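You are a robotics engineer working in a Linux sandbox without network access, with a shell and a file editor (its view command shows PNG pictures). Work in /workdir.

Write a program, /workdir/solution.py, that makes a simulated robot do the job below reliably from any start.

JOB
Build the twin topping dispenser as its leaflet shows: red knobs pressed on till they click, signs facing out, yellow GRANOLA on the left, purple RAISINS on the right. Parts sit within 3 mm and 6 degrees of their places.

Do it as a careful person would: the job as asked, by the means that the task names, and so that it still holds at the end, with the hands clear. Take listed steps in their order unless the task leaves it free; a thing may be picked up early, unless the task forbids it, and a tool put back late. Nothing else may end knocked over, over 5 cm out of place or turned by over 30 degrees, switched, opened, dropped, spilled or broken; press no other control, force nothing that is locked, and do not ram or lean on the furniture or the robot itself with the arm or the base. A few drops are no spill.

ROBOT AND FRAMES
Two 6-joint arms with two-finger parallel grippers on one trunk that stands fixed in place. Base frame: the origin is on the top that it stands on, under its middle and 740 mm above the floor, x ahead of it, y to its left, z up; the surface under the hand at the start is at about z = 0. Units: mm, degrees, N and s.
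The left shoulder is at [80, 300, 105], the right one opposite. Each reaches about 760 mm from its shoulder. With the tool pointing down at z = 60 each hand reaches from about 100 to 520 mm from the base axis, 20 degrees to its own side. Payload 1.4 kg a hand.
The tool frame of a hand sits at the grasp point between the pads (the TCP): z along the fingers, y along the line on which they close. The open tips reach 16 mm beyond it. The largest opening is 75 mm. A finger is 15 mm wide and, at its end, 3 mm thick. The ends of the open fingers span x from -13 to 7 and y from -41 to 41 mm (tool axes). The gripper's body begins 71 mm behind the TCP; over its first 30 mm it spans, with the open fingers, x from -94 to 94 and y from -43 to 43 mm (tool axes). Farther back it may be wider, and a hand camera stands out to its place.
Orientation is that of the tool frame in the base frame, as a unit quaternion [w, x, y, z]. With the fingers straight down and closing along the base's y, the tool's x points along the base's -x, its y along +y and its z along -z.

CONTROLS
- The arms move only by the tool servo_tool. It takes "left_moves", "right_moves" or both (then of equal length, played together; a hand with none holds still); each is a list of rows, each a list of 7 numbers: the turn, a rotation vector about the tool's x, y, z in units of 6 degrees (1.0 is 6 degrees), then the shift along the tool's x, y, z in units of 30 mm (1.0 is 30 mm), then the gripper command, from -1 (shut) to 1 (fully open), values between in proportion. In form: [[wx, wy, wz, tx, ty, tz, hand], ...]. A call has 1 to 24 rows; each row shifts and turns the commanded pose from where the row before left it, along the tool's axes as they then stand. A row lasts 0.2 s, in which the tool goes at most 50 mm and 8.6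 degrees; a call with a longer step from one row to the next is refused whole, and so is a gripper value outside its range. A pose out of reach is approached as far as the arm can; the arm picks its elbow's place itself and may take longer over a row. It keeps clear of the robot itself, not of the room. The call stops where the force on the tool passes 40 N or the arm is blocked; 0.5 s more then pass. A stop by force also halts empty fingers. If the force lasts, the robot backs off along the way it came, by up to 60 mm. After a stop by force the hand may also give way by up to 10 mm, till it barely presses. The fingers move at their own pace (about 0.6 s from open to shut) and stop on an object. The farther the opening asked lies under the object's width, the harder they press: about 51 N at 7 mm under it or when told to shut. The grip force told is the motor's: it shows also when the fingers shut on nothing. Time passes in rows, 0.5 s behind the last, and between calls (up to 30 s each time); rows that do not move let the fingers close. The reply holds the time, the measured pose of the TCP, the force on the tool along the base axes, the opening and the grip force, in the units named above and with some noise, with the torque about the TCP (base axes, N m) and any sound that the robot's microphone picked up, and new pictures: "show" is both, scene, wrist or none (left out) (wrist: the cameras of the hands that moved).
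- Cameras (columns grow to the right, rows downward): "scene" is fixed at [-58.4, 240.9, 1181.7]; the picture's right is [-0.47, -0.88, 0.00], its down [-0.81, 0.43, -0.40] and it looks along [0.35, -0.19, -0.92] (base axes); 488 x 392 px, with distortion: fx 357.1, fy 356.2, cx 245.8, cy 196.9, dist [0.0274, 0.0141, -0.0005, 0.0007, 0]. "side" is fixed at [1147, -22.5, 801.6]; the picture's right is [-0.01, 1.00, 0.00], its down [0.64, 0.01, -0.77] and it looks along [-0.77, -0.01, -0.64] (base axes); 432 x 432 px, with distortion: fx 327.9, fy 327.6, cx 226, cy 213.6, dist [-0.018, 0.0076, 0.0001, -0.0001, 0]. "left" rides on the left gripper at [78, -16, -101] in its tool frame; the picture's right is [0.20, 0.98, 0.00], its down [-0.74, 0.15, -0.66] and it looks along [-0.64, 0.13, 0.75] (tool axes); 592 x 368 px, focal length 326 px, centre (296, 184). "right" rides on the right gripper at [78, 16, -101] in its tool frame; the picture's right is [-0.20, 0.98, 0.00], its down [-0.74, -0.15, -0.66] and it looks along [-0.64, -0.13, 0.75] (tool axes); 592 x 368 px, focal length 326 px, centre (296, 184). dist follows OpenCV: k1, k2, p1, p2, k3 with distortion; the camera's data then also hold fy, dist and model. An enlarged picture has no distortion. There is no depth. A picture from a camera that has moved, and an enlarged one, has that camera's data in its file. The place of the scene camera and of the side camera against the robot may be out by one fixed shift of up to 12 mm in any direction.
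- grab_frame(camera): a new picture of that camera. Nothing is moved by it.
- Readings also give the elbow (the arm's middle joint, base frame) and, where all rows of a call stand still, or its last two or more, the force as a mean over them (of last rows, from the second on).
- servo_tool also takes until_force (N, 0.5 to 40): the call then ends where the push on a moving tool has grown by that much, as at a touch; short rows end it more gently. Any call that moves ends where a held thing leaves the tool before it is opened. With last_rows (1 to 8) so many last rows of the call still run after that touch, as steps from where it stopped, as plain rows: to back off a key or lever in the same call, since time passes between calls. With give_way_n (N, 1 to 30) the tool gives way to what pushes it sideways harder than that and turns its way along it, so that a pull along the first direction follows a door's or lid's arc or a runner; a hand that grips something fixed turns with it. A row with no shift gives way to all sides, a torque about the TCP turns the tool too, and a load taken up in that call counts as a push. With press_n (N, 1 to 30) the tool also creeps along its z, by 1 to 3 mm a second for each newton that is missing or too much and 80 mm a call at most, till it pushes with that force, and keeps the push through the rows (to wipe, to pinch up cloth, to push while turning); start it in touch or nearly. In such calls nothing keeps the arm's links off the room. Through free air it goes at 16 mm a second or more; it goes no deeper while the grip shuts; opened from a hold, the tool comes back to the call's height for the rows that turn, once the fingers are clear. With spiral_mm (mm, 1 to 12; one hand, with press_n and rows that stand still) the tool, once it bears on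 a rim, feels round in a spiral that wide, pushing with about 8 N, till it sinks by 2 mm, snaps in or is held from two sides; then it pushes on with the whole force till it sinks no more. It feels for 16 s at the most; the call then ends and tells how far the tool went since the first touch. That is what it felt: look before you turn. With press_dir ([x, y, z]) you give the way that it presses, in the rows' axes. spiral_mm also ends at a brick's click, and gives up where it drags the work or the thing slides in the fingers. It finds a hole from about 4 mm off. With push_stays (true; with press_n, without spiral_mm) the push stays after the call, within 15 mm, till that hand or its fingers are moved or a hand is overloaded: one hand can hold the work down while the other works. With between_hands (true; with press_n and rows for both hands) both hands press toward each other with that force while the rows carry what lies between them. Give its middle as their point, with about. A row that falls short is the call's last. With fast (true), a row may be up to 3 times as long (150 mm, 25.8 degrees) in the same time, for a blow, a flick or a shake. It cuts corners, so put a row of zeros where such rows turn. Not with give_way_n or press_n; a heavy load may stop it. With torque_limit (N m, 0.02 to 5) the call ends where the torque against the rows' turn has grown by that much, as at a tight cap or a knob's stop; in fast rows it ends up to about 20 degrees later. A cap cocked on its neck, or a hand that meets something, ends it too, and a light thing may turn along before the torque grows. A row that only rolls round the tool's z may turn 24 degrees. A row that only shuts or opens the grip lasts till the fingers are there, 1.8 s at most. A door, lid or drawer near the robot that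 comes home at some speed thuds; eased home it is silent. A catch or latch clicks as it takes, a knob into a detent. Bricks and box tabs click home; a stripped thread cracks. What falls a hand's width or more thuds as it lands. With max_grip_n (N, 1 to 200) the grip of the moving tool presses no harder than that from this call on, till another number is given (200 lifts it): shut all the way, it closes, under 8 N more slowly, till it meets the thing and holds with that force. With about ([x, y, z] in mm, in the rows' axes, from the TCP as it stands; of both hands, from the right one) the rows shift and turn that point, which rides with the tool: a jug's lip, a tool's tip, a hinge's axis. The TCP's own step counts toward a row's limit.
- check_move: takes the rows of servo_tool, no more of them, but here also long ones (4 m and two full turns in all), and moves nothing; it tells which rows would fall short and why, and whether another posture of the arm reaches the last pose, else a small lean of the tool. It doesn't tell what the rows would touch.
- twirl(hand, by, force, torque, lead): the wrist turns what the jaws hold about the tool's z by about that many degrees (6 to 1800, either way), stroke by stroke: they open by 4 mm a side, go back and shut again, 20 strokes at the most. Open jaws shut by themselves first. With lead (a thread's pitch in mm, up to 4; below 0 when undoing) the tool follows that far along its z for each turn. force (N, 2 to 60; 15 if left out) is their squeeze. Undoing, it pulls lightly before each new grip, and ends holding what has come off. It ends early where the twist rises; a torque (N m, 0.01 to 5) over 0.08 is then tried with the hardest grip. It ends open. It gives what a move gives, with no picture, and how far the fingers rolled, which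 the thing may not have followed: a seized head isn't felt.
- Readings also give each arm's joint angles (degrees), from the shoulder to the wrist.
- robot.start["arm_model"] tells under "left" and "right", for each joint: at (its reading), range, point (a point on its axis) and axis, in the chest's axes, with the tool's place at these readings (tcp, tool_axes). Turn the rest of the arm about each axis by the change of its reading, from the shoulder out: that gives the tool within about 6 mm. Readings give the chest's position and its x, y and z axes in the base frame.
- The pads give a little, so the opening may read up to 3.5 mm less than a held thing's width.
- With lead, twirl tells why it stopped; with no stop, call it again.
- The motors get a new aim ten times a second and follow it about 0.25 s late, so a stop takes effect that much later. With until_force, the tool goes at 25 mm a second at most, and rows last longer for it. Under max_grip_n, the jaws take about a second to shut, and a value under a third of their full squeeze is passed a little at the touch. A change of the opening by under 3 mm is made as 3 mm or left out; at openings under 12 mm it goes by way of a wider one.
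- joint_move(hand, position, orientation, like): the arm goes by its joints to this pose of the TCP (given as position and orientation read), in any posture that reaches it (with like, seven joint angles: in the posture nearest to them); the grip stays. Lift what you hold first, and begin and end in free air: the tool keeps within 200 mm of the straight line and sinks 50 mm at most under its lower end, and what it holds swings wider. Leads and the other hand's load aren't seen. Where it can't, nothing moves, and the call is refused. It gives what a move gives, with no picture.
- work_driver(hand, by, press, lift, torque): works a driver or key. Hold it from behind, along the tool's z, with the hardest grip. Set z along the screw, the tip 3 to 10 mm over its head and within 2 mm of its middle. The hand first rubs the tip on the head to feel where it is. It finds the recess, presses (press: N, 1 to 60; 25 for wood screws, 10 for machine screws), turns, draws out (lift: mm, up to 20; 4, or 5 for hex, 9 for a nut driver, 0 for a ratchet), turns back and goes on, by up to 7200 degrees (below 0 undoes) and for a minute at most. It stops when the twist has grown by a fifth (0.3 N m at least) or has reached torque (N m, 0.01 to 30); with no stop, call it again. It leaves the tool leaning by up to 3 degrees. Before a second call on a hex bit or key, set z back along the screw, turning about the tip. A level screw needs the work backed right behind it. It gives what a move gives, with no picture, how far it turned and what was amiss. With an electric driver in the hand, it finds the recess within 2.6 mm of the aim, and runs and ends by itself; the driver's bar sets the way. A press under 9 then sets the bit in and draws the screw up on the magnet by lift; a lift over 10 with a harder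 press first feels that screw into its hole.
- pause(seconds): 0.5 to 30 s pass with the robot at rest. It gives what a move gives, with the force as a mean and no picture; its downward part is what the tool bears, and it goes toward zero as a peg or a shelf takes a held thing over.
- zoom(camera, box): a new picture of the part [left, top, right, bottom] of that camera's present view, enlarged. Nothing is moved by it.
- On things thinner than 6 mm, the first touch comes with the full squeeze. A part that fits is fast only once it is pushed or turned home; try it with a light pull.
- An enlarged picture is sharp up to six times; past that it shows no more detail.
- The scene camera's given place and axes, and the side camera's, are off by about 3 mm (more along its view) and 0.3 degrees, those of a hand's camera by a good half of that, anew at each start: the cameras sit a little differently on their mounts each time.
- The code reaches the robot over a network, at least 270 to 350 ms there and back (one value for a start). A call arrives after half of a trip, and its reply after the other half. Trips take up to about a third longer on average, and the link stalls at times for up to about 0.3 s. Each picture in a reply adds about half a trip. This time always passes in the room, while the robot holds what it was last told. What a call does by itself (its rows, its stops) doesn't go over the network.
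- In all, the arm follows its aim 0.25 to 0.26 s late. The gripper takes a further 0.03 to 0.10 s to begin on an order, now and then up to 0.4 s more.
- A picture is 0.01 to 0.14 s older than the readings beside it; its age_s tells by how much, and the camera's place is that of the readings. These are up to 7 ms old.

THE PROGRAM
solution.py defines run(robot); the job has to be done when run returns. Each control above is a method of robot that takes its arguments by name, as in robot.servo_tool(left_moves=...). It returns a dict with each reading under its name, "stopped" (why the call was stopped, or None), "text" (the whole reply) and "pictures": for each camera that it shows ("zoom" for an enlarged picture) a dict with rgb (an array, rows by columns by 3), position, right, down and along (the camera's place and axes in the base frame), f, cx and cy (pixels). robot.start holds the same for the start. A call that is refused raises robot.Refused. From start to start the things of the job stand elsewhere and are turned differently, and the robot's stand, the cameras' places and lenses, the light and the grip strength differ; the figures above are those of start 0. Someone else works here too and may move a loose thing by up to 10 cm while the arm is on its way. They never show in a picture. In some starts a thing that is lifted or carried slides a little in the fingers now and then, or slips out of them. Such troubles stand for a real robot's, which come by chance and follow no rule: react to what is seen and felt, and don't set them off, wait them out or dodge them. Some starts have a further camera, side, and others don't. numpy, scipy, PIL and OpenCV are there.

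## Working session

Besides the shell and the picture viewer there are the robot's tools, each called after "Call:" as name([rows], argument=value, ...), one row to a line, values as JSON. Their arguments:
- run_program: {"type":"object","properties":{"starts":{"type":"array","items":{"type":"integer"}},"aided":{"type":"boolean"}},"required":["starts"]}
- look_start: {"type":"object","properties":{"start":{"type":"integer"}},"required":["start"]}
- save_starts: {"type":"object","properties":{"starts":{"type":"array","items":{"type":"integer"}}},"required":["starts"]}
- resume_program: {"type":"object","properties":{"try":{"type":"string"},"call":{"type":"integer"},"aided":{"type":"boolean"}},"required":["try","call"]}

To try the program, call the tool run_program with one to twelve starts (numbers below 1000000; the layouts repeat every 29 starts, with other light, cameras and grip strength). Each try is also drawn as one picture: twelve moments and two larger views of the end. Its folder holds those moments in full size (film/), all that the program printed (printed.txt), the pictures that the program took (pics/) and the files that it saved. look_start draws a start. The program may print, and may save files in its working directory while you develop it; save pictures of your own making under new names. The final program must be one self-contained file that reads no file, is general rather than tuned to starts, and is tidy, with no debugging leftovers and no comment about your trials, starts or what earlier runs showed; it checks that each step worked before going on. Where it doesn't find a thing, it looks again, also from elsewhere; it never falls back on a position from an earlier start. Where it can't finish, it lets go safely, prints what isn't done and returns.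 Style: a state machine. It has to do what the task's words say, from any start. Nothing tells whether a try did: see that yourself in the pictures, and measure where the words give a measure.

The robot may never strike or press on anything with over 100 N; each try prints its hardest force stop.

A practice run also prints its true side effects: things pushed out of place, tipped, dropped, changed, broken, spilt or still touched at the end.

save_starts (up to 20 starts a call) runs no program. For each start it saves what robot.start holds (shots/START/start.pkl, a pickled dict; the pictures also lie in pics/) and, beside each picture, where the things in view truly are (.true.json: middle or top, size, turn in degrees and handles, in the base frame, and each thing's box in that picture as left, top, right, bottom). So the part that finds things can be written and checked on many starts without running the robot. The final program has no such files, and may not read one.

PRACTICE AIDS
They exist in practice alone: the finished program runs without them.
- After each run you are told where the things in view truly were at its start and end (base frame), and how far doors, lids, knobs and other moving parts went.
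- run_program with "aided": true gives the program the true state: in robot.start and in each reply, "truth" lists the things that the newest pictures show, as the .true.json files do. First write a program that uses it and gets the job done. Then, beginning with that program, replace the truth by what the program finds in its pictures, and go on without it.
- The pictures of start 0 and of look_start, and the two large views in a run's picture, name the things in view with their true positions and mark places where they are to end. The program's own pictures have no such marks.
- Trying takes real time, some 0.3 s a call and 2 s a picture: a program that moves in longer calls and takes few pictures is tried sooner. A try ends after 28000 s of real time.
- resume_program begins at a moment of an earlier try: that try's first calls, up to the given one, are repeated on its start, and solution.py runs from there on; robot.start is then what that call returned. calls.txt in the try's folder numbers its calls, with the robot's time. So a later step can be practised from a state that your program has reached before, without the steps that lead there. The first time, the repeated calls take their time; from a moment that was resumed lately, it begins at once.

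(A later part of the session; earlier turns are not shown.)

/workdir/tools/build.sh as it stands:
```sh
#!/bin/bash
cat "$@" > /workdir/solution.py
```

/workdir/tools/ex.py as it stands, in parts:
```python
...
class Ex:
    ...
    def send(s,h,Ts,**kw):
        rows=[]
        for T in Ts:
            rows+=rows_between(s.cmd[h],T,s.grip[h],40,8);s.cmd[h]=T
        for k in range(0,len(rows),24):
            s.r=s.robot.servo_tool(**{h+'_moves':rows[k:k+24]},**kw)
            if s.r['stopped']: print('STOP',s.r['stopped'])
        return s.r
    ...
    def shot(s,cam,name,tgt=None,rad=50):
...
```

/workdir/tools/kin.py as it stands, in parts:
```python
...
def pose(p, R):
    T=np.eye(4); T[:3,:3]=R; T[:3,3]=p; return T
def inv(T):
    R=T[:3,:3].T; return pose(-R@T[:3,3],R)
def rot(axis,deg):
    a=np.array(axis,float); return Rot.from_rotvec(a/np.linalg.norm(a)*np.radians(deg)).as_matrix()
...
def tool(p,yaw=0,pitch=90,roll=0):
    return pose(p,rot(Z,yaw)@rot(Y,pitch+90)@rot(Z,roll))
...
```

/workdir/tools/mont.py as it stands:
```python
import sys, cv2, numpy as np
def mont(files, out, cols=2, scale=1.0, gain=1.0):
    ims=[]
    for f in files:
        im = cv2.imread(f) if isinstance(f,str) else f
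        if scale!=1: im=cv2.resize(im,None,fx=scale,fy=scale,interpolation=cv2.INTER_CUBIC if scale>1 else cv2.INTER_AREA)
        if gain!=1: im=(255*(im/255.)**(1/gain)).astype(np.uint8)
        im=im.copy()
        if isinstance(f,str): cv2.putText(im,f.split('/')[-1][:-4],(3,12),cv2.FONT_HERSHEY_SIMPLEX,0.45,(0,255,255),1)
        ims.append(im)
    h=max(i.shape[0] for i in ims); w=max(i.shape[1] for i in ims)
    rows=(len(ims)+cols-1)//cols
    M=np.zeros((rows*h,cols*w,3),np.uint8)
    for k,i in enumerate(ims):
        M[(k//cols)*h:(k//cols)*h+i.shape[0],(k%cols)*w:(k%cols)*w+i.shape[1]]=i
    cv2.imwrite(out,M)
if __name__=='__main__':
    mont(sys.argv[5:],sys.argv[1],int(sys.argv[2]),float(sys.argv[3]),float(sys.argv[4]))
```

View /workdir/v/a.png

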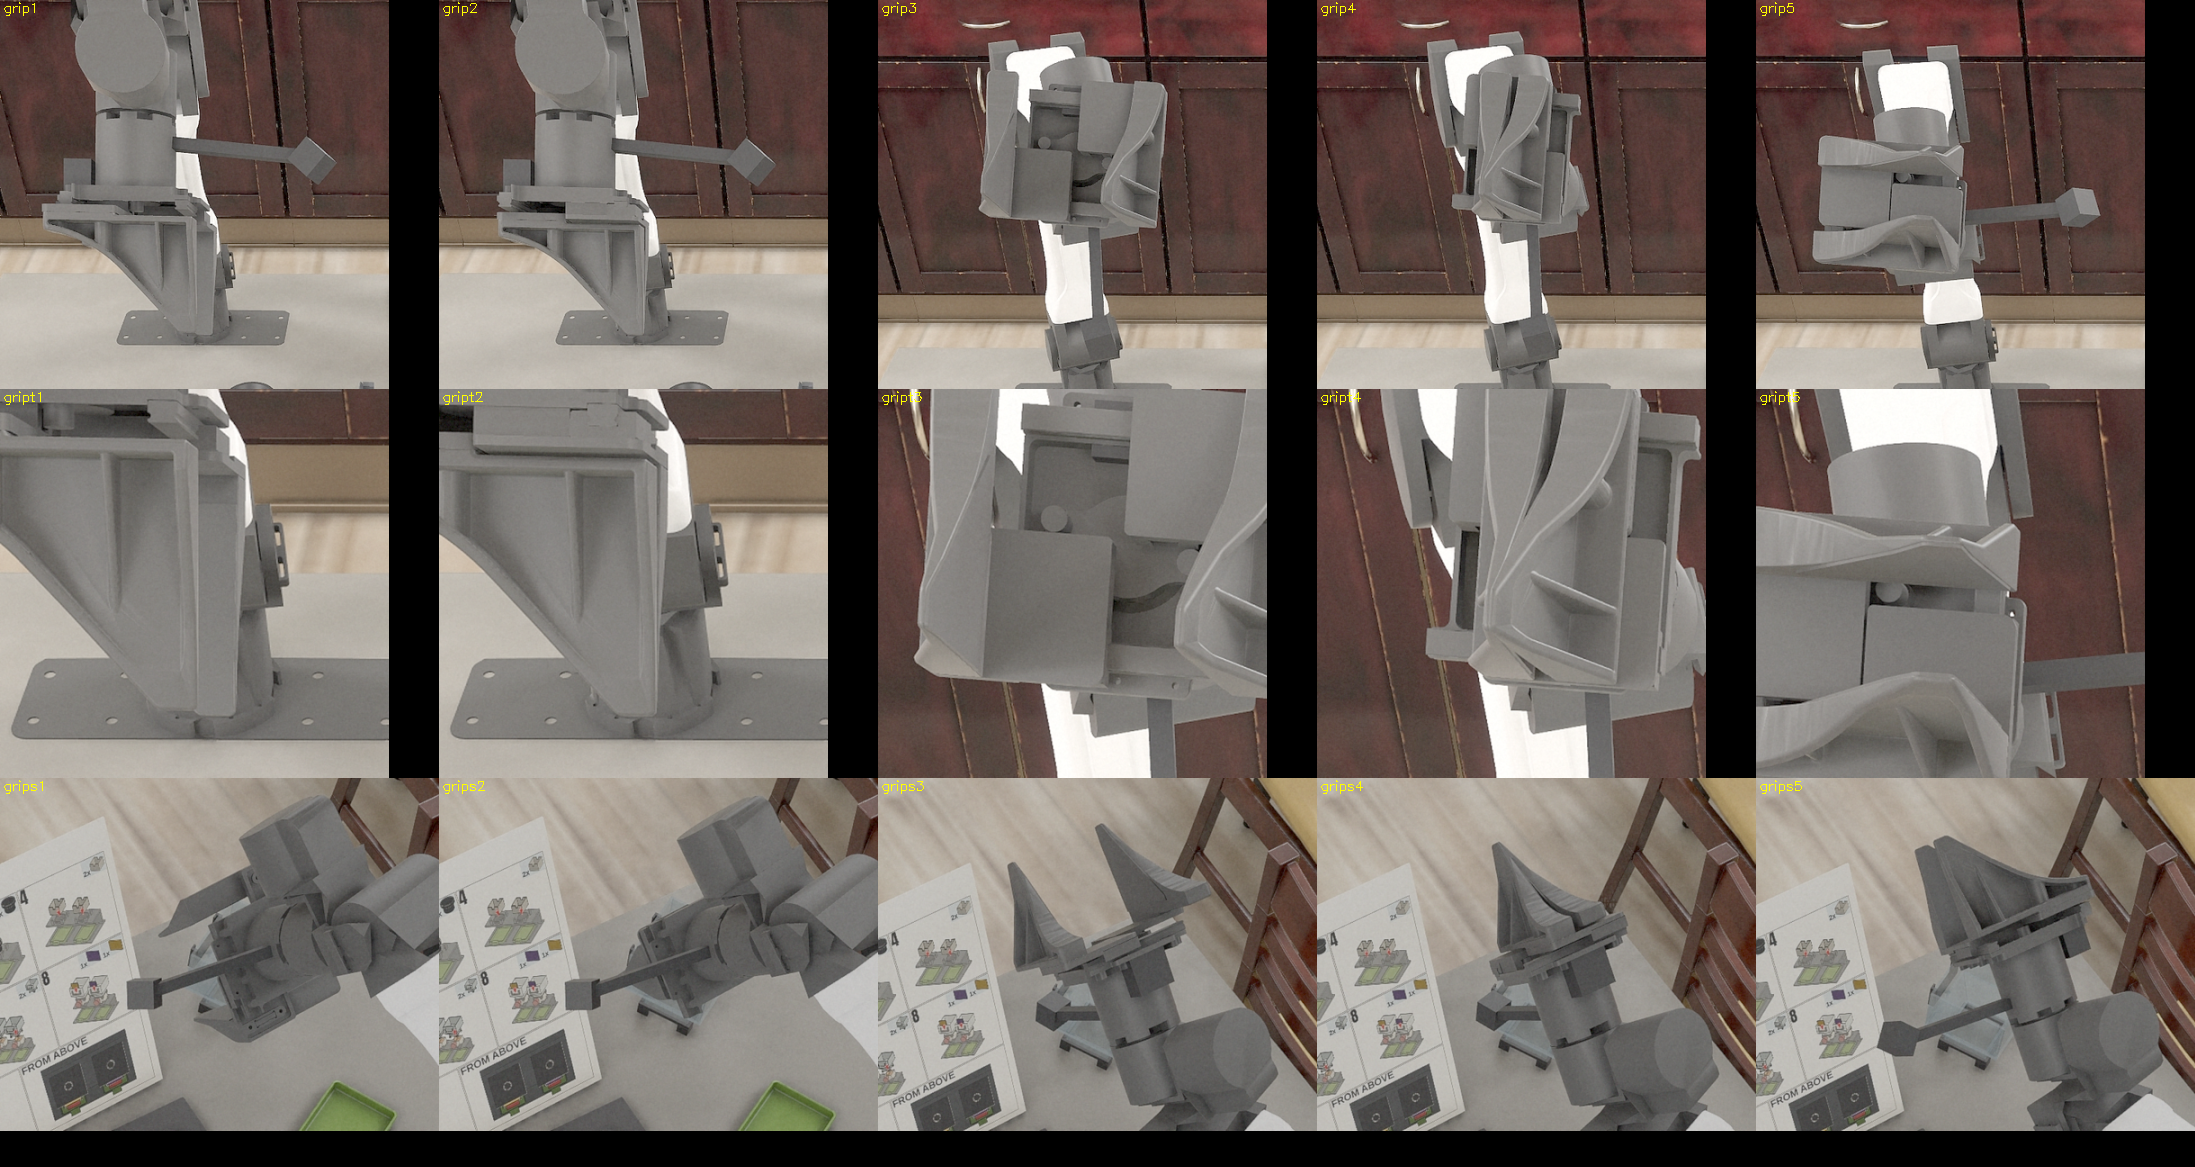

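```bash
cd /workdir
cat > tools/e4.py <<'EOF'
def run(robot):
    t0=time.time()
    e=Ex(robot)
    st=[t for t in robot.start['truth'] if t['name']=='dispenser stand'][0]
    S=pose([st['centre'][0],st['centre'][1],0],rot(Z,st['yaw']))
    hole=(S@[60,12,88,1])[:3]
    e.grip['right']=-1
    T=tool(hole+[0,0,60],0,85)
    e.send('right',[tool([380,-300,160],0,80),T,T]);e.shot('right','a');e.shot('scene','b',hole,100)
    r=e.send('right',[tool(hole+[0,0,0],0,85)],until_force=15);e.shot('right','c')
    print(r['text'])
    for k in range(1,9):
        r=e.send('right',[tool(hole+[-15*k,5*k,0],0,85)])
        print(r['right_position'],r['right_wrist_force'],[ (t['centre'],t['yaw']) for t in r.get('truth',[]) if t['name']=='dispenser stand'])
    e.send('right',[tool(hole+[-110,40,60],0,85)])
    print('time',t0,time.time()-t0,e.r['t'])
EOF
tools/build.sh tools/kin.py tools/ex.py tools/e4.py
```

```text
(no output)
```

Call:
run_program(starts=[0,13,23,25], aided=true)

```text
start 0: the program ran to its end; ended at 17 s after 14 calls; force stops 0; side effects: none; picture: runs/007_start0/film.png
truly, at the start (base frame, mm): dispenser stand middle [334.0, 2.0, 54.0], turned -93.0 degrees; catch pan middle [353.0, 309.0, 11.0], turned -80.0 degrees; black chute middle [279.0, 196.0, 19.0], turned -69.0 degrees; wheel housing middle [104.0, 75.0, 20.0], turned 23.0 degrees; paddle wheel middle [492.0, 72.0, 21.0], turned -90.0 degrees; clear hopper middle [575.0, 398.0, 53.0], turned -156.0 degrees; granola sign middle [458.0, -7.0, 22.0], turned -102.0 degrees; hopper cover middle [485.0, 195.0, 16.0], turned -90.0 degrees; catch pan middle [406.0, -384.0, 11.0], turned -153.0 degrees; black chute middle [239.0, -218.0, 19.0], turned 164.0 degrees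; wheel housing middle [323.0, -189.0, 20.0], turned 87.0 degrees; paddle wheel middle [480.0, -104.0, 21.0], turned -87.0 degrees; clear hopper middle [620.0, -384.0, 53.0], turned 120.0 degrees; raisins sign middle [509.0, -19.0, 22.0], turned -102.0 degrees; hopper cover middle [485.0, -215.0, 16.0], turned -90.0 degrees; red knob middle [138.0, 177.0, 15.0], turned 55.0 degrees
truly, at the end (base frame, mm): dispenser stand middle [318.0, 5.0, 54.0], turned -98.0 degrees; catch pan middle [353.0, 309.0, 11.0], turned -80.0 degrees; black chute middle [279.0, 196.0, 19.0], turned -69.0 degrees; wheel housing middle [104.0, 75.0, 20.0], turned 23.0 degrees; paddle wheel middle [492.0, 72.0, 21.0], turned -90.0 degrees; clear hopper middle [575.0, 398.0, 53.0], turned -156.0 degrees; granola sign middle [458.0, -7.0, 22.0], turned -102.0 degrees; hopper cover middle [485.0, 195.0, 16.0], turned -90.0 degrees; catch pan middle [406.0, -384.0, 11.0], turned -153.0 degrees; black chute middle [239.0, -218.0, 19.0], turned 164.0 degrees; wheel housing middle [323.0, -189.0, 20.0], turned 87.0 degrees; paddle wheel middle [480.0, -104.0, 21.0], turned -87.0 degrees; clear hopper middle [620.0, -384.0, 53.0], turned 120.0 degrees; raisins sign middle [509.0, -19.0, 22.0], turned -102.0 degrees; hopper cover middle [485.0, -215.0, 16.0], turned -90.0 degrees; red knob middle [138.0, 177.0, 15.0], turned 55.0 degrees
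t: 7.0
left_position: [397.1, 295.9, 111.8]
left_orientation: [-0.01, 0.001, 1.0, -0.004]
left_wrist_force: [0.4, 0.1, -0.2]
left_wrist_torque: [0.0, 0.02, 0.01]
left_finger_gap: 75.0
left_grip_force: 0.1
left_joint angles: [0.4, 25.6, 0.0, 76.4, 79.2, 89.5, 0.4]
left_elbow: [193.9, 299.1, 343.1]
right_position: [339.8, -60.0, 94.8]
right_orientation: [0.043, -0.001, 0.999, 0.002]
right_wrist_force: [0.6, 1.4, 5.6]
right_wrist_torque: [-0.06, 0.0, -0.04]
right_finger_gap: 0.0
right_grip_force: 33.2
right_joint angles: [37.7, 25.5, 0.0, 79.4, 71.1, 92.8, 37.5]
right_elbow: [166.0, -218.0, 342.9]
right joints allow a turn about the tool's z of: [80.0, -160.0]
chest position: [-0.0, -0.2, 105.1]
chest axes: [[1.0, 0.0, 0.0001], [0.0, 1.0, 0.0], [-0.0001, 0.0, 1.0]]
[326.1, -55.2, 82.3] [-1.4, -2.7, -1.5] [([334.0, 2.0, 54.0], -93.0)]
[312.8, -48.5, 85.1] [2.6, 2.4, 1.1] [([334.0, 2.0, 54.0], -93.0)]
[310.4, -46.8, 85.3] [4.9, 0.7, 1.1] [([334.0, 2.0, 54.0], -93.0)]
[309.1, -46.2, 86.4] [10.4, 0.0, 1.7] [([334.0, 2.0, 54.0], -93.0)]
[307.9, -45.0, 87.0] [12.7, -1.6, 1.1] [([334.0, 2.0, 54.0], -93.0)]
[303.5, -40.4, 89.9] [12.3, -3.3, 1.6] [([332.0, 3.0, 54.0], -94.0)]
[297.3, -33.2, 93.6] [13.4, -4.9, 3.6] [([328.0, 4.0, 54.0], -95.0)]
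[289.9, -25.8, 98.9] [14.1, -5.0, 5.7] [([323.0, 4.0, 54.0], -97.0)]
time 1798770834.515635 17.03516912460327 17.0

start 13: the program ran to its end; ended at 17 s after 14 calls; force stops 0; side effects: none; picture: runs/007_start13/film.png
truly, at the start (base frame, mm): dispenser stand middle [322.0, 51.0, 54.0], turned -88.0 degrees; catch pan middle [153.0, 439.0, 11.0], turned -88.0 degrees; black chute middle [350.0, 290.0, 19.0], turned 20.0 degrees; wheel housing middle [502.0, 277.0, 20.0], turned -152.0 degrees; paddle wheel middle [485.0, 190.0, 21.0], turned -90.0 degrees; clear hopper middle [568.0, 402.0, 53.0], turned -54.0 degrees; granola sign middle [471.0, 111.0, 22.0], turned -87.0 degrees; hopper cover middle [349.0, 416.0, 16.0], turned -98.0 degrees; catch pan middle [128.0, -138.0, 11.0], turned 47.0 degrees; black chute middle [149.0, 189.0, 19.0], turned 165.0 degrees; wheel housing middle [324.0, -169.0, 20.0], turned 52.0 degrees; paddle wheel middle [497.0, 1.0, 21.0], turned -99.0 degrees; clear hopper middle [492.0, -285.0, 53.0], turned 1.0 degrees; raisins sign middle [523.0, 114.0, 22.0], turned -87.0 degrees; hopper cover middle [494.0, -132.0, 16.0], turned -94.0 degrees; red knob middle [248.0, 317.0, 15.0], turned 56.0 degrees
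truly, at the end (base frame, mm): dispenser stand middle [301.0, 56.0, 54.0], turned -94.0 degrees; catch pan middle [153.0, 439.0, 11.0], turned -88.0 degrees; black chute middle [350.0, 290.0, 19.0], turned 20.0 degrees; wheel housing middle [502.0, 277.0, 20.0], turned -152.0 degrees; paddle wheel middle [485.0, 190.0, 21.0], turned -90.0 degrees; clear hopper middle [568.0, 402.0, 53.0], turned -54.0 degrees; granola sign middle [471.0, 111.0, 22.0], turned -87.0 degrees; hopper cover middle [349.0, 416.0, 16.0], turned -98.0 degrees; catch pan middle [128.0, -138.0, 11.0], turned 47.0 degrees; black chute middle [149.0, 189.0, 19.0], turned 165.0 degrees; wheel housing middle [324.0, -169.0, 20.0], turned 52.0 degrees; paddle wheel middle [497.0, 1.0, 21.0], turned -99.0 degrees; clear hopper middle [492.0, -285.0, 53.0], turned 1.0 degrees; raisins sign middle [523.0, 114.0, 22.0], turned -87.0 degrees; hopper cover middle [494.0, -132.0, 16.0], turned -94.0 degrees; red knob middle [248.0, 317.0, 15.0], turned 56.0 degrees
t: 7.0
left_position: [398.2, 297.1, 112.1]
left_orientation: [-0.008, -0.001, 1.0, 0.0]
left_wrist_force: [-0.4, 0.2, 0.0]
left_wrist_torque: [0.01, 0.01, 0.0]
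left_finger_gap: 75.0
left_grip_force: 0.1
left_joint angles: [0.4, 25.6, 0.0, 76.3, 79.1, 90.0, 0.5]
left_elbow: [193.9, 298.8, 343.1]
right_position: [333.6, -9.5, 94.5]
right_orientation: [0.044, 0.001, 0.999, 0.002]
right_wrist_force: [2.9, 3.1, 5.3]
right_wrist_torque: [-0.03, -0.05, 0.0]
right_finger_gap: 0.0
right_grip_force: 40.2
right_joint angles: [43.7, 32.6, 0.0, 68.9, 74.8, 93.3, 43.7]
right_elbow: [177.0, -188.2, 328.2]
right joints allow a turn about the tool's z of: [70.0, -170.0]
chest position: [0.1, -0.0, 104.9]
chest axes: [[1.0, 0.0, 0.0001], [0.0, 1.0, 0.0], [-0.0001, 0.0, 1.0]]
[320.0, -7.1, 84.3] [-1.7, -3.2, -1.4] [([322.0, 51.0, 54.0], -88.0)]
[305.1, -1.0, 86.4] [3.7, 4.4, 1.3] [([322.0, 51.0, 54.0], -88.0)]
[303.3, 0.2, 86.5] [5.1, 0.4, 0.5] [([322.0, 51.0, 54.0], -88.0)]
[302.2, 0.7, 86.9] [9.0, -0.6, 0.7] [([322.0, 51.0, 54.0], -88.0)]
[301.1, 1.0, 87.2] [11.1, -1.3, 2.4] [([322.0, 51.0, 54.0], -88.0)]
[295.8, 5.8, 90.0] [11.1, -3.1, 2.6] [([319.0, 52.0, 54.0], -89.0)]
[289.0, 9.6, 94.7] [12.0, -5.1, 5.8] [([316.0, 53.0, 54.0], -90.0)]
[282.3, 13.4, 99.1] [14.5, -4.7, 8.0] [([312.0, 54.0, 54.0], -92.0)]
time 1798770833.9272559 16.02797794342041 16.9

start 23: the program ran to its end; ended at 18 s after 14 calls; force stops 0; side effects: none; picture: runs/007_start23/film.png
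truly, at the start (base frame, mm): dispenser stand middle [333.0, -34.0, 54.0], turned -90.0 degrees; catch pan middle [211.0, 325.0, 11.0], turned 78.0 degrees; black chute middle [145.0, 115.0, 19.0], turned 134.0 degrees; wheel housing middle [365.0, 207.0, 20.0], turned -165.0 degrees; paddle wheel middle [471.0, 55.0, 21.0], turned -80.0 degrees; clear hopper middle [468.0, 318.0, 53.0], turned 8.0 degrees; granola sign middle [457.0, -62.0, 22.0], turned -94.0 degrees; hopper cover middle [481.0, 174.0, 16.0], turned -82.0 degrees; catch pan middle [233.0, -475.0, 11.0], turned 15.0 degrees; black chute middle [167.0, -36.0, 19.0], turned 40.0 degrees; wheel housing middle [257.0, -324.0, 20.0], turned -139.0 degrees; paddle wheel middle [493.0, -143.0, 21.0], turned -87.0 degrees; clear hopper middle [613.0, -446.0, 53.0], turned 13.0 degrees; raisins sign middle [509.0, -65.0, 22.0], turned -94.0 degrees; hopper cover middle [426.0, -250.0, 16.0], turned -88.0 degrees; red knob middle [245.0, 209.0, 15.0], turned 99.0 degrees
truly, at the end (base frame, mm): dispenser stand middle [316.0, -31.0, 54.0], turned -96.0 degrees; catch pan middle [211.0, 325.0, 11.0], turned 78.0 degrees; black chute middle [145.0, 115.0, 19.0], turned 134.0 degrees; wheel housing middle [365.0, 207.0, 20.0], turned -165.0 degrees; paddle wheel middle [471.0, 55.0, 21.0], turned -80.0 degrees; clear hopper middle [468.0, 318.0, 53.0], turned 8.0 degrees; granola sign middle [457.0, -62.0, 22.0], turned -94.0 degrees; hopper cover middle [481.0, 174.0, 16.0], turned -82.0 degrees; catch pan middle [233.0, -475.0, 11.0], turned 15.0 degrees; black chute middle [167.0, -36.0, 19.0], turned 40.0 degrees; wheel housing middle [257.0, -324.0, 20.0], turned -139.0 degrees; paddle wheel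 middle [493.0, -143.0, 21.0], turned -87.0 degrees; clear hopper middle [613.0, -446.0, 53.0], turned 13.0 degrees; raisins sign middle [509.0, -65.0, 22.0], turned -94.0 degrees; hopper cover middle [426.0, -250.0, 16.0], turned -88.0 degrees; red knob middle [245.0, 209.0, 15.0], turned 99.0 degrees
t: 6.9
left_position: [398.7, 295.3, 110.1]
left_orientation: [0.007, 0.0, 1.0, -0.003]
left_wrist_force: [0.8, 0.0, 0.6]
left_wrist_torque: [0.0, -0.02, -0.03]
left_finger_gap: 75.0
left_grip_force: 0.0
left_joint angles: [0.6, 24.0, 0.0, 78.7, 76.6, 89.8, 0.6]
left_elbow: [186.9, 299.0, 346.1]
right_position: [342.8, -94.1, 93.1]
right_orientation: [0.043, -0.002, 0.999, 0.002]
right_wrist_force: [1.6, 1.4, 4.1]
right_wrist_torque: [-0.07, -0.03, 0.01]
right_finger_gap: 0.0
right_grip_force: 39.8
right_joint angles: [33.3, 21.4, 0.0, 85.6, 68.7, 92.5, 33.0]
right_elbow: [157.0, -236.1, 351.0]
right joints allow a turn about the tool's z of: [80.0, -160.0]
chest position: [-0.1, -0.0, 105.1]
chest axes: [[1.0, 0.0, 0.0], [0.0, 1.0, 0.0], [0.0, 0.0, 1.0]]
[328.8, -90.8, 83.7] [2.7, 1.8, 0.9] [([333.0, -34.0, 54.0], -90.0)]
[314.6, -85.6, 86.1] [2.0, 1.3, 0.9] [([333.0, -34.0, 54.0], -90.0)]
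[312.0, -83.3, 87.0] [4.5, 0.4, 1.7] [([333.0, -34.0, 54.0], -90.0)]
[310.2, -81.7, 87.7] [9.0, -0.2, 2.4] [([333.0, -34.0, 54.0], -90.0)]
[307.8, -78.8, 89.2] [9.9, -2.7, 2.8] [([332.0, -34.0, 54.0], -90.0)]
[302.0, -73.1, 92.2] [11.8, -3.3, 1.9] [([329.0, -33.0, 54.0], -92.0)]
[296.1, -66.5, 94.8] [12.2, -4.4, 2.7] [([326.0, -32.0, 54.0], -93.0)]
[288.0, -59.0, 99.1] [14.9, -2.6, 5.6] [([321.0, -32.0, 54.0], -94.0)]
time 1798770833.6821666 16.290006399154663 17.6

start 25: the program ran to its end; ended at 17 s after 14 calls; force stops 0; side effects: none; picture: runs/007_start25/film.png
truly, at the start (base frame, mm): dispenser stand middle [323.0, 77.0, 54.0], turned -90.0 degrees; catch pan middle [327.0, 467.0, 11.0], turned 58.0 degrees; black chute middle [154.0, 384.0, 19.0], turned -62.0 degrees; wheel housing middle [284.0, 344.0, 20.0], turned 128.0 degrees; paddle wheel middle [477.0, 198.0, 21.0], turned -102.0 degrees; clear hopper middle [564.0, 485.0, 53.0], turned -63.0 degrees; granola sign middle [459.0, 97.0, 22.0], turned -98.0 degrees; hopper cover middle [403.0, 314.0, 16.0], turned -171.0 degrees; catch pan middle [328.0, -341.0, 11.0], turned 172.0 degrees; black chute middle [139.0, 26.0, 19.0], turned 84.0 degrees; wheel housing middle [123.0, -146.0, 20.0], turned 166.0 degrees; paddle wheel middle [462.0, 4.0, 21.0], turned -95.0 degrees; clear hopper middle [565.0, -194.0, 53.0], turned -124.0 degrees; raisins sign middle [510.0, 90.0, 22.0], turned -98.0 degrees; hopper cover middle [302.0, -143.0, 16.0], turned 7.0 degrees; red knob middle [222.0, 259.0, 15.0], turned 158.0 degrees
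truly, at the end (base frame, mm): dispenser stand middle [310.0, 80.0, 54.0], turned -95.0 degrees; catch pan middle [327.0, 467.0, 11.0], turned 58.0 degrees; black chute middle [154.0, 384.0, 19.0], turned -62.0 degrees; wheel housing middle [284.0, 344.0, 20.0], turned 128.0 degrees; paddle wheel middle [477.0, 198.0, 21.0], turned -102.0 degrees; clear hopper middle [564.0, 485.0, 53.0], turned -63.0 degrees; granola sign middle [459.0, 97.0, 22.0], turned -98.0 degrees; hopper cover middle [403.0, 314.0, 16.0], turned -171.0 degrees; catch pan middle [328.0, -341.0, 11.0], turned 172.0 degrees; black chute middle [139.0, 26.0, 19.0], turned 84.0 degrees; wheel housing middle [123.0, -146.0, 20.0], turned 166.0 degrees; paddle wheel middle [462.0, 4.0, 21.0], turned -95.0 degrees; clear hopper middle [565.0, -194.0, 53.0], turned -124.0 degrees; raisins sign middle [510.0, 90.0, 22.0], turned -98.0 degrees; hopper cover middle [302.0, -143.0, 16.0], turned 7.0 degrees; red knob middle [222.0, 259.0, 15.0], turned 158.0 degrees
t: 7.0
left_position: [397.5, 296.9, 117.9]
left_orientation: [-0.01, -0.001, 1.0, -0.002]
left_wrist_force: [1.4, 0.3, -1.0]
left_wrist_torque: [0.02, 0.06, -0.01]
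left_finger_gap: 75.2
left_grip_force: 0.0
left_joint angles: [0.4, 25.7, 0.0, 74.8, 80.6, 89.8, 0.5]
left_elbow: [194.1, 299.2, 342.9]
right_position: [338.6, -19.2, 103.4]
right_orientation: [0.054, 0.0, 0.999, 0.008]
right_wrist_force: [2.0, 2.1, 7.7]
right_wrist_torque: [-0.05, -0.21, -0.02]
right_finger_gap: 0.0
right_grip_force: 41.1
right_joint angles: [42.4, 30.5, 0.0, 69.9, 74.4, 93.5, 42.2]
right_elbow: [173.8, -196.0, 332.1]
right joints allow a turn about the tool's z of: [70.0, -170.0]
chest position: [-0.1, 0.0, 105.0]
chest axes: [[1.0, 0.0, 0.0001], [0.0, 1.0, 0.0], [-0.0001, 0.0, 1.0]]
[324.2, -15.3, 88.7] [2.1, 1.4, 1.0] [([323.0, 77.0, 54.0], -90.0)]
[310.1, -9.6, 86.3] [3.1, 2.2, 0.6] [([323.0, 77.0, 54.0], -90.0)]
[308.9, -8.6, 86.3] [5.9, -0.2, 2.5] [([323.0, 77.0, 54.0], -90.0)]
[308.2, -8.9, 86.9] [8.0, 0.0, 1.2] [([323.0, 77.0, 54.0], -90.0)]
[303.7, -6.0, 88.4] [8.3, -5.1, -0.2] [([321.0, 77.0, 54.0], -91.0)]
[298.3, -2.1, 91.6] [11.8, -1.5, 2.8] [([319.0, 78.0, 54.0], -92.0)]
[291.8, 2.2, 94.7] [12.5, -3.9, 2.8] [([315.0, 79.0, 54.0], -93.0)]
[285.4, 6.6, 97.0] [13.1, -3.8, 4.5] [([312.0, 80.0, 54.0], -95.0)]
time 1798770834.186492 15.877546072006226 16.7
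```

```bash
cd /workdir; tail -n 9 runs/*_start{0,13,23,25}/printed.txt | grep -v "^$" | tail -45 | cut -c1-200
```

```text
 [   0.97998732   -0.15055205   -0.13022647   16.        ]
 [   0.           -0.65420735    0.75631524 -101.        ]
 [   0.            0.            0.            1.        ]]
==> runs/006_start0/printed.txt <==
no 0 None
==> runs/007_start0/printed.txt <==
[326.1, -55.2, 82.3] [-1.4, -2.7, -1.5] [([334.0, 2.0, 54.0], -93.0)]
[312.8, -48.5, 85.1] [2.6, 2.4, 1.1] [([334.0, 2.0, 54.0], -93.0)]
[310.4, -46.8, 85.3] [4.9, 0.7, 1.1] [([334.0, 2.0, 54.0], -93.0)]
[309.1, -46.2, 86.4] [10.4, 0.0, 1.7] [([334.0, 2.0, 54.0], -93.0)]
[307.9, -45.0, 87.0] [12.7, -1.6, 1.1] [([334.0, 2.0, 54.0], -93.0)]
[303.5, -40.4, 89.9] [12.3, -3.3, 1.6] [([332.0, 3.0, 54.0], -94.0)]
[297.3, -33.2, 93.6] [13.4, -4.9, 3.6] [([328.0, 4.0, 54.0], -95.0)]
[289.9, -25.8, 98.9] [14.1, -5.0, 5.7] [([323.0, 4.0, 54.0], -97.0)]
time 1798770834.515635 17.03516912460327 17.0
==> runs/007_start13/printed.txt <==
[320.0, -7.1, 84.3] [-1.7, -3.2, -1.4] [([322.0, 51.0, 54.0], -88.0)]
[305.1, -1.0, 86.4] [3.7, 4.4, 1.3] [([322.0, 51.0, 54.0], -88.0)]
[303.3, 0.2, 86.5] [5.1, 0.4, 0.5] [([322.0, 51.0, 54.0], -88.0)]
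[302.2, 0.7, 86.9] [9.0, -0.6, 0.7] [([322.0, 51.0, 54.0], -88.0)]
[301.1, 1.0, 87.2] [11.1, -1.3, 2.4] [([322.0, 51.0, 54.0], -88.0)]
[295.8, 5.8, 90.0] [11.1, -3.1, 2.6] [([319.0, 52.0, 54.0], -89.0)]
[289.0, 9.6, 94.7] [12.0, -5.1, 5.8] [([316.0, 53.0, 54.0], -90.0)]
[282.3, 13.4, 99.1] [14.5, -4.7, 8.0] [([312.0, 54.0, 54.0], -92.0)]
time 1798770833.9272559 16.02797794342041 16.9
==> runs/007_start23/printed.txt <==
[328.8, -90.8, 83.7] [2.7, 1.8, 0.9] [([333.0, -34.0, 54.0], -90.0)]
[314.6, -85.6, 86.1] [2.0, 1.3, 0.9] [([333.0, -34.0, 54.0], -90.0)]
[312.0, -83.3, 87.0] [4.5, 0.4, 1.7] [([333.0, -34.0, 54.0], -90.0)]
[310.2, -81.7, 87.7] [9.0, -0.2, 2.4] [([333.0, -34.0, 54.0], -90.0)]
[307.8, -78.8, 89.2] [9.9, -2.7, 2.8] [([332.0, -34.0, 54.0], -90.0)]
[302.0, -73.1, 92.2] [11.8, -3.3, 1.9] [([329.0, -33.0, 54.0], -92.0)]
[296.1, -66.5, 94.8] [12.2, -4.4, 2.7] [([326.0, -32.0, 54.0], -93.0)]
[288.0, -59.0, 99.1] [14.9, -2.6, 5.6] [([321.0, -32.0, 54.0], -94.0)]
time 1798770833.6821666 16.290006399154663 17.6
==> runs/007_start25/printed.txt <==
[324.2, -15.3, 88.7] [2.1, 1.4, 1.0] [([323.0, 77.0, 54.0], -90.0)]
[310.1, -9.6, 86.3] [3.1, 2.2, 0.6] [([323.0, 77.0, 54.0], -90.0)]
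[308.9, -8.6, 86.3] [5.9, -0.2, 2.5] [([323.0, 77.0, 54.0], -90.0)]
[308.2, -8.9, 86.9] [8.0, 0.0, 1.2] [([323.0, 77.0, 54.0], -90.0)]
[303.7, -6.0, 88.4] [8.3, -5.1, -0.2] [([321.0, 77.0, 54.0], -91.0)]
[298.3, -2.1, 91.6] [11.8, -1.5, 2.8] [([319.0, 78.0, 54.0], -92.0)]
[291.8, 2.2, 94.7] [12.5, -3.9, 2.8] [([315.0, 79.0, 54.0], -93.0)]
[285.4, 6.6, 97.0] [13.1, -3.8, 4.5] [([312.0, 80.0, 54.0], -95.0)]
time 1798770834.186492 15.877546072006226 16.7
```

```bash
cd /workdir
cat > tools/rect.py <<'EOF'
import sys,json,cv2,numpy as np
sys.path.insert(0,'/workdir/tools')
from kin import *
def loadpic(path):
    p=json.load(open(path+'.json'));p['rgb']=cv2.imread(path+'.png')[:,:,::-1].copy();return p
def rect(p,P,ext,res=0.4,grid=10,gain=1.6):
    C=pose(p['position'],np.column_stack([p['right'],p['down'],p['along']]))
    x,y=np.meshgrid(np.arange(ext[0],ext[1],res),np.arange(ext[3],ext[2],-res))
    M=inv(C)@P;c=np.stack([x,y,0*x,0*x+1],-1)@M.T
    im=cv2.remap(p['rgb'][:,:,::-1],(p['cx']-.5+p['f']*c[...,0]/c[...,2]).astype('f'),(p['cy']-.5+p['f']*c[...,1]/c[...,2]).astype('f'),cv2.INTER_CUBIC)
    lo,hi=np.percentile(im[im>0],[1,90]);im=np.clip((im-lo)/(hi-lo)*230,0,255).astype(np.uint8)
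    for g in np.arange(np.ceil(ext[0]/grid)*grid,ext[1],grid):
        u=int((g-ext[0])/res);im[::6,u]=(0,255,255)
        if g%(2*grid)==0: cv2.putText(im,str(int(g)),(u-10,12),0,0.4,(0,0,255),1)
    for g in np.arange(np.ceil(ext[2]/grid)*grid+grid,ext[3],grid):
        v=int((ext[3]-g)/res);im[v,::6]=(0,255,255);cv2.putText(im,str(int(g)),(2,v+4),0,0.4,(0,0,255),1)
    return im
EOF
python3 - <<'EOF'
import sys;sys.path.insert(0,'tools')
from rect import *
from mont import mont
S=pose([334,2,0],rot(Z,-93))
a=loadpic('runs/003_start0/pics/004_zoom');b=loadpic('runs/003_start0/pics/009_zoom')
mont([rect(a,S@pose([0,0,86],np.eye(3)),[-150,150,-90,90],.33),rect(a,S@pose([0,0,6],np.eye(3)),[-150,150,-90,90],.33),rect(b,S@pose([0,0,86],np.eye(3)),[-150,150,-90,90],.33),rect(b,S@pose([0,58,0],rot(X,90)),[-150,150,-40,140],.33)],'v/a.png',2)
EOF
```

```text
(no output)
```

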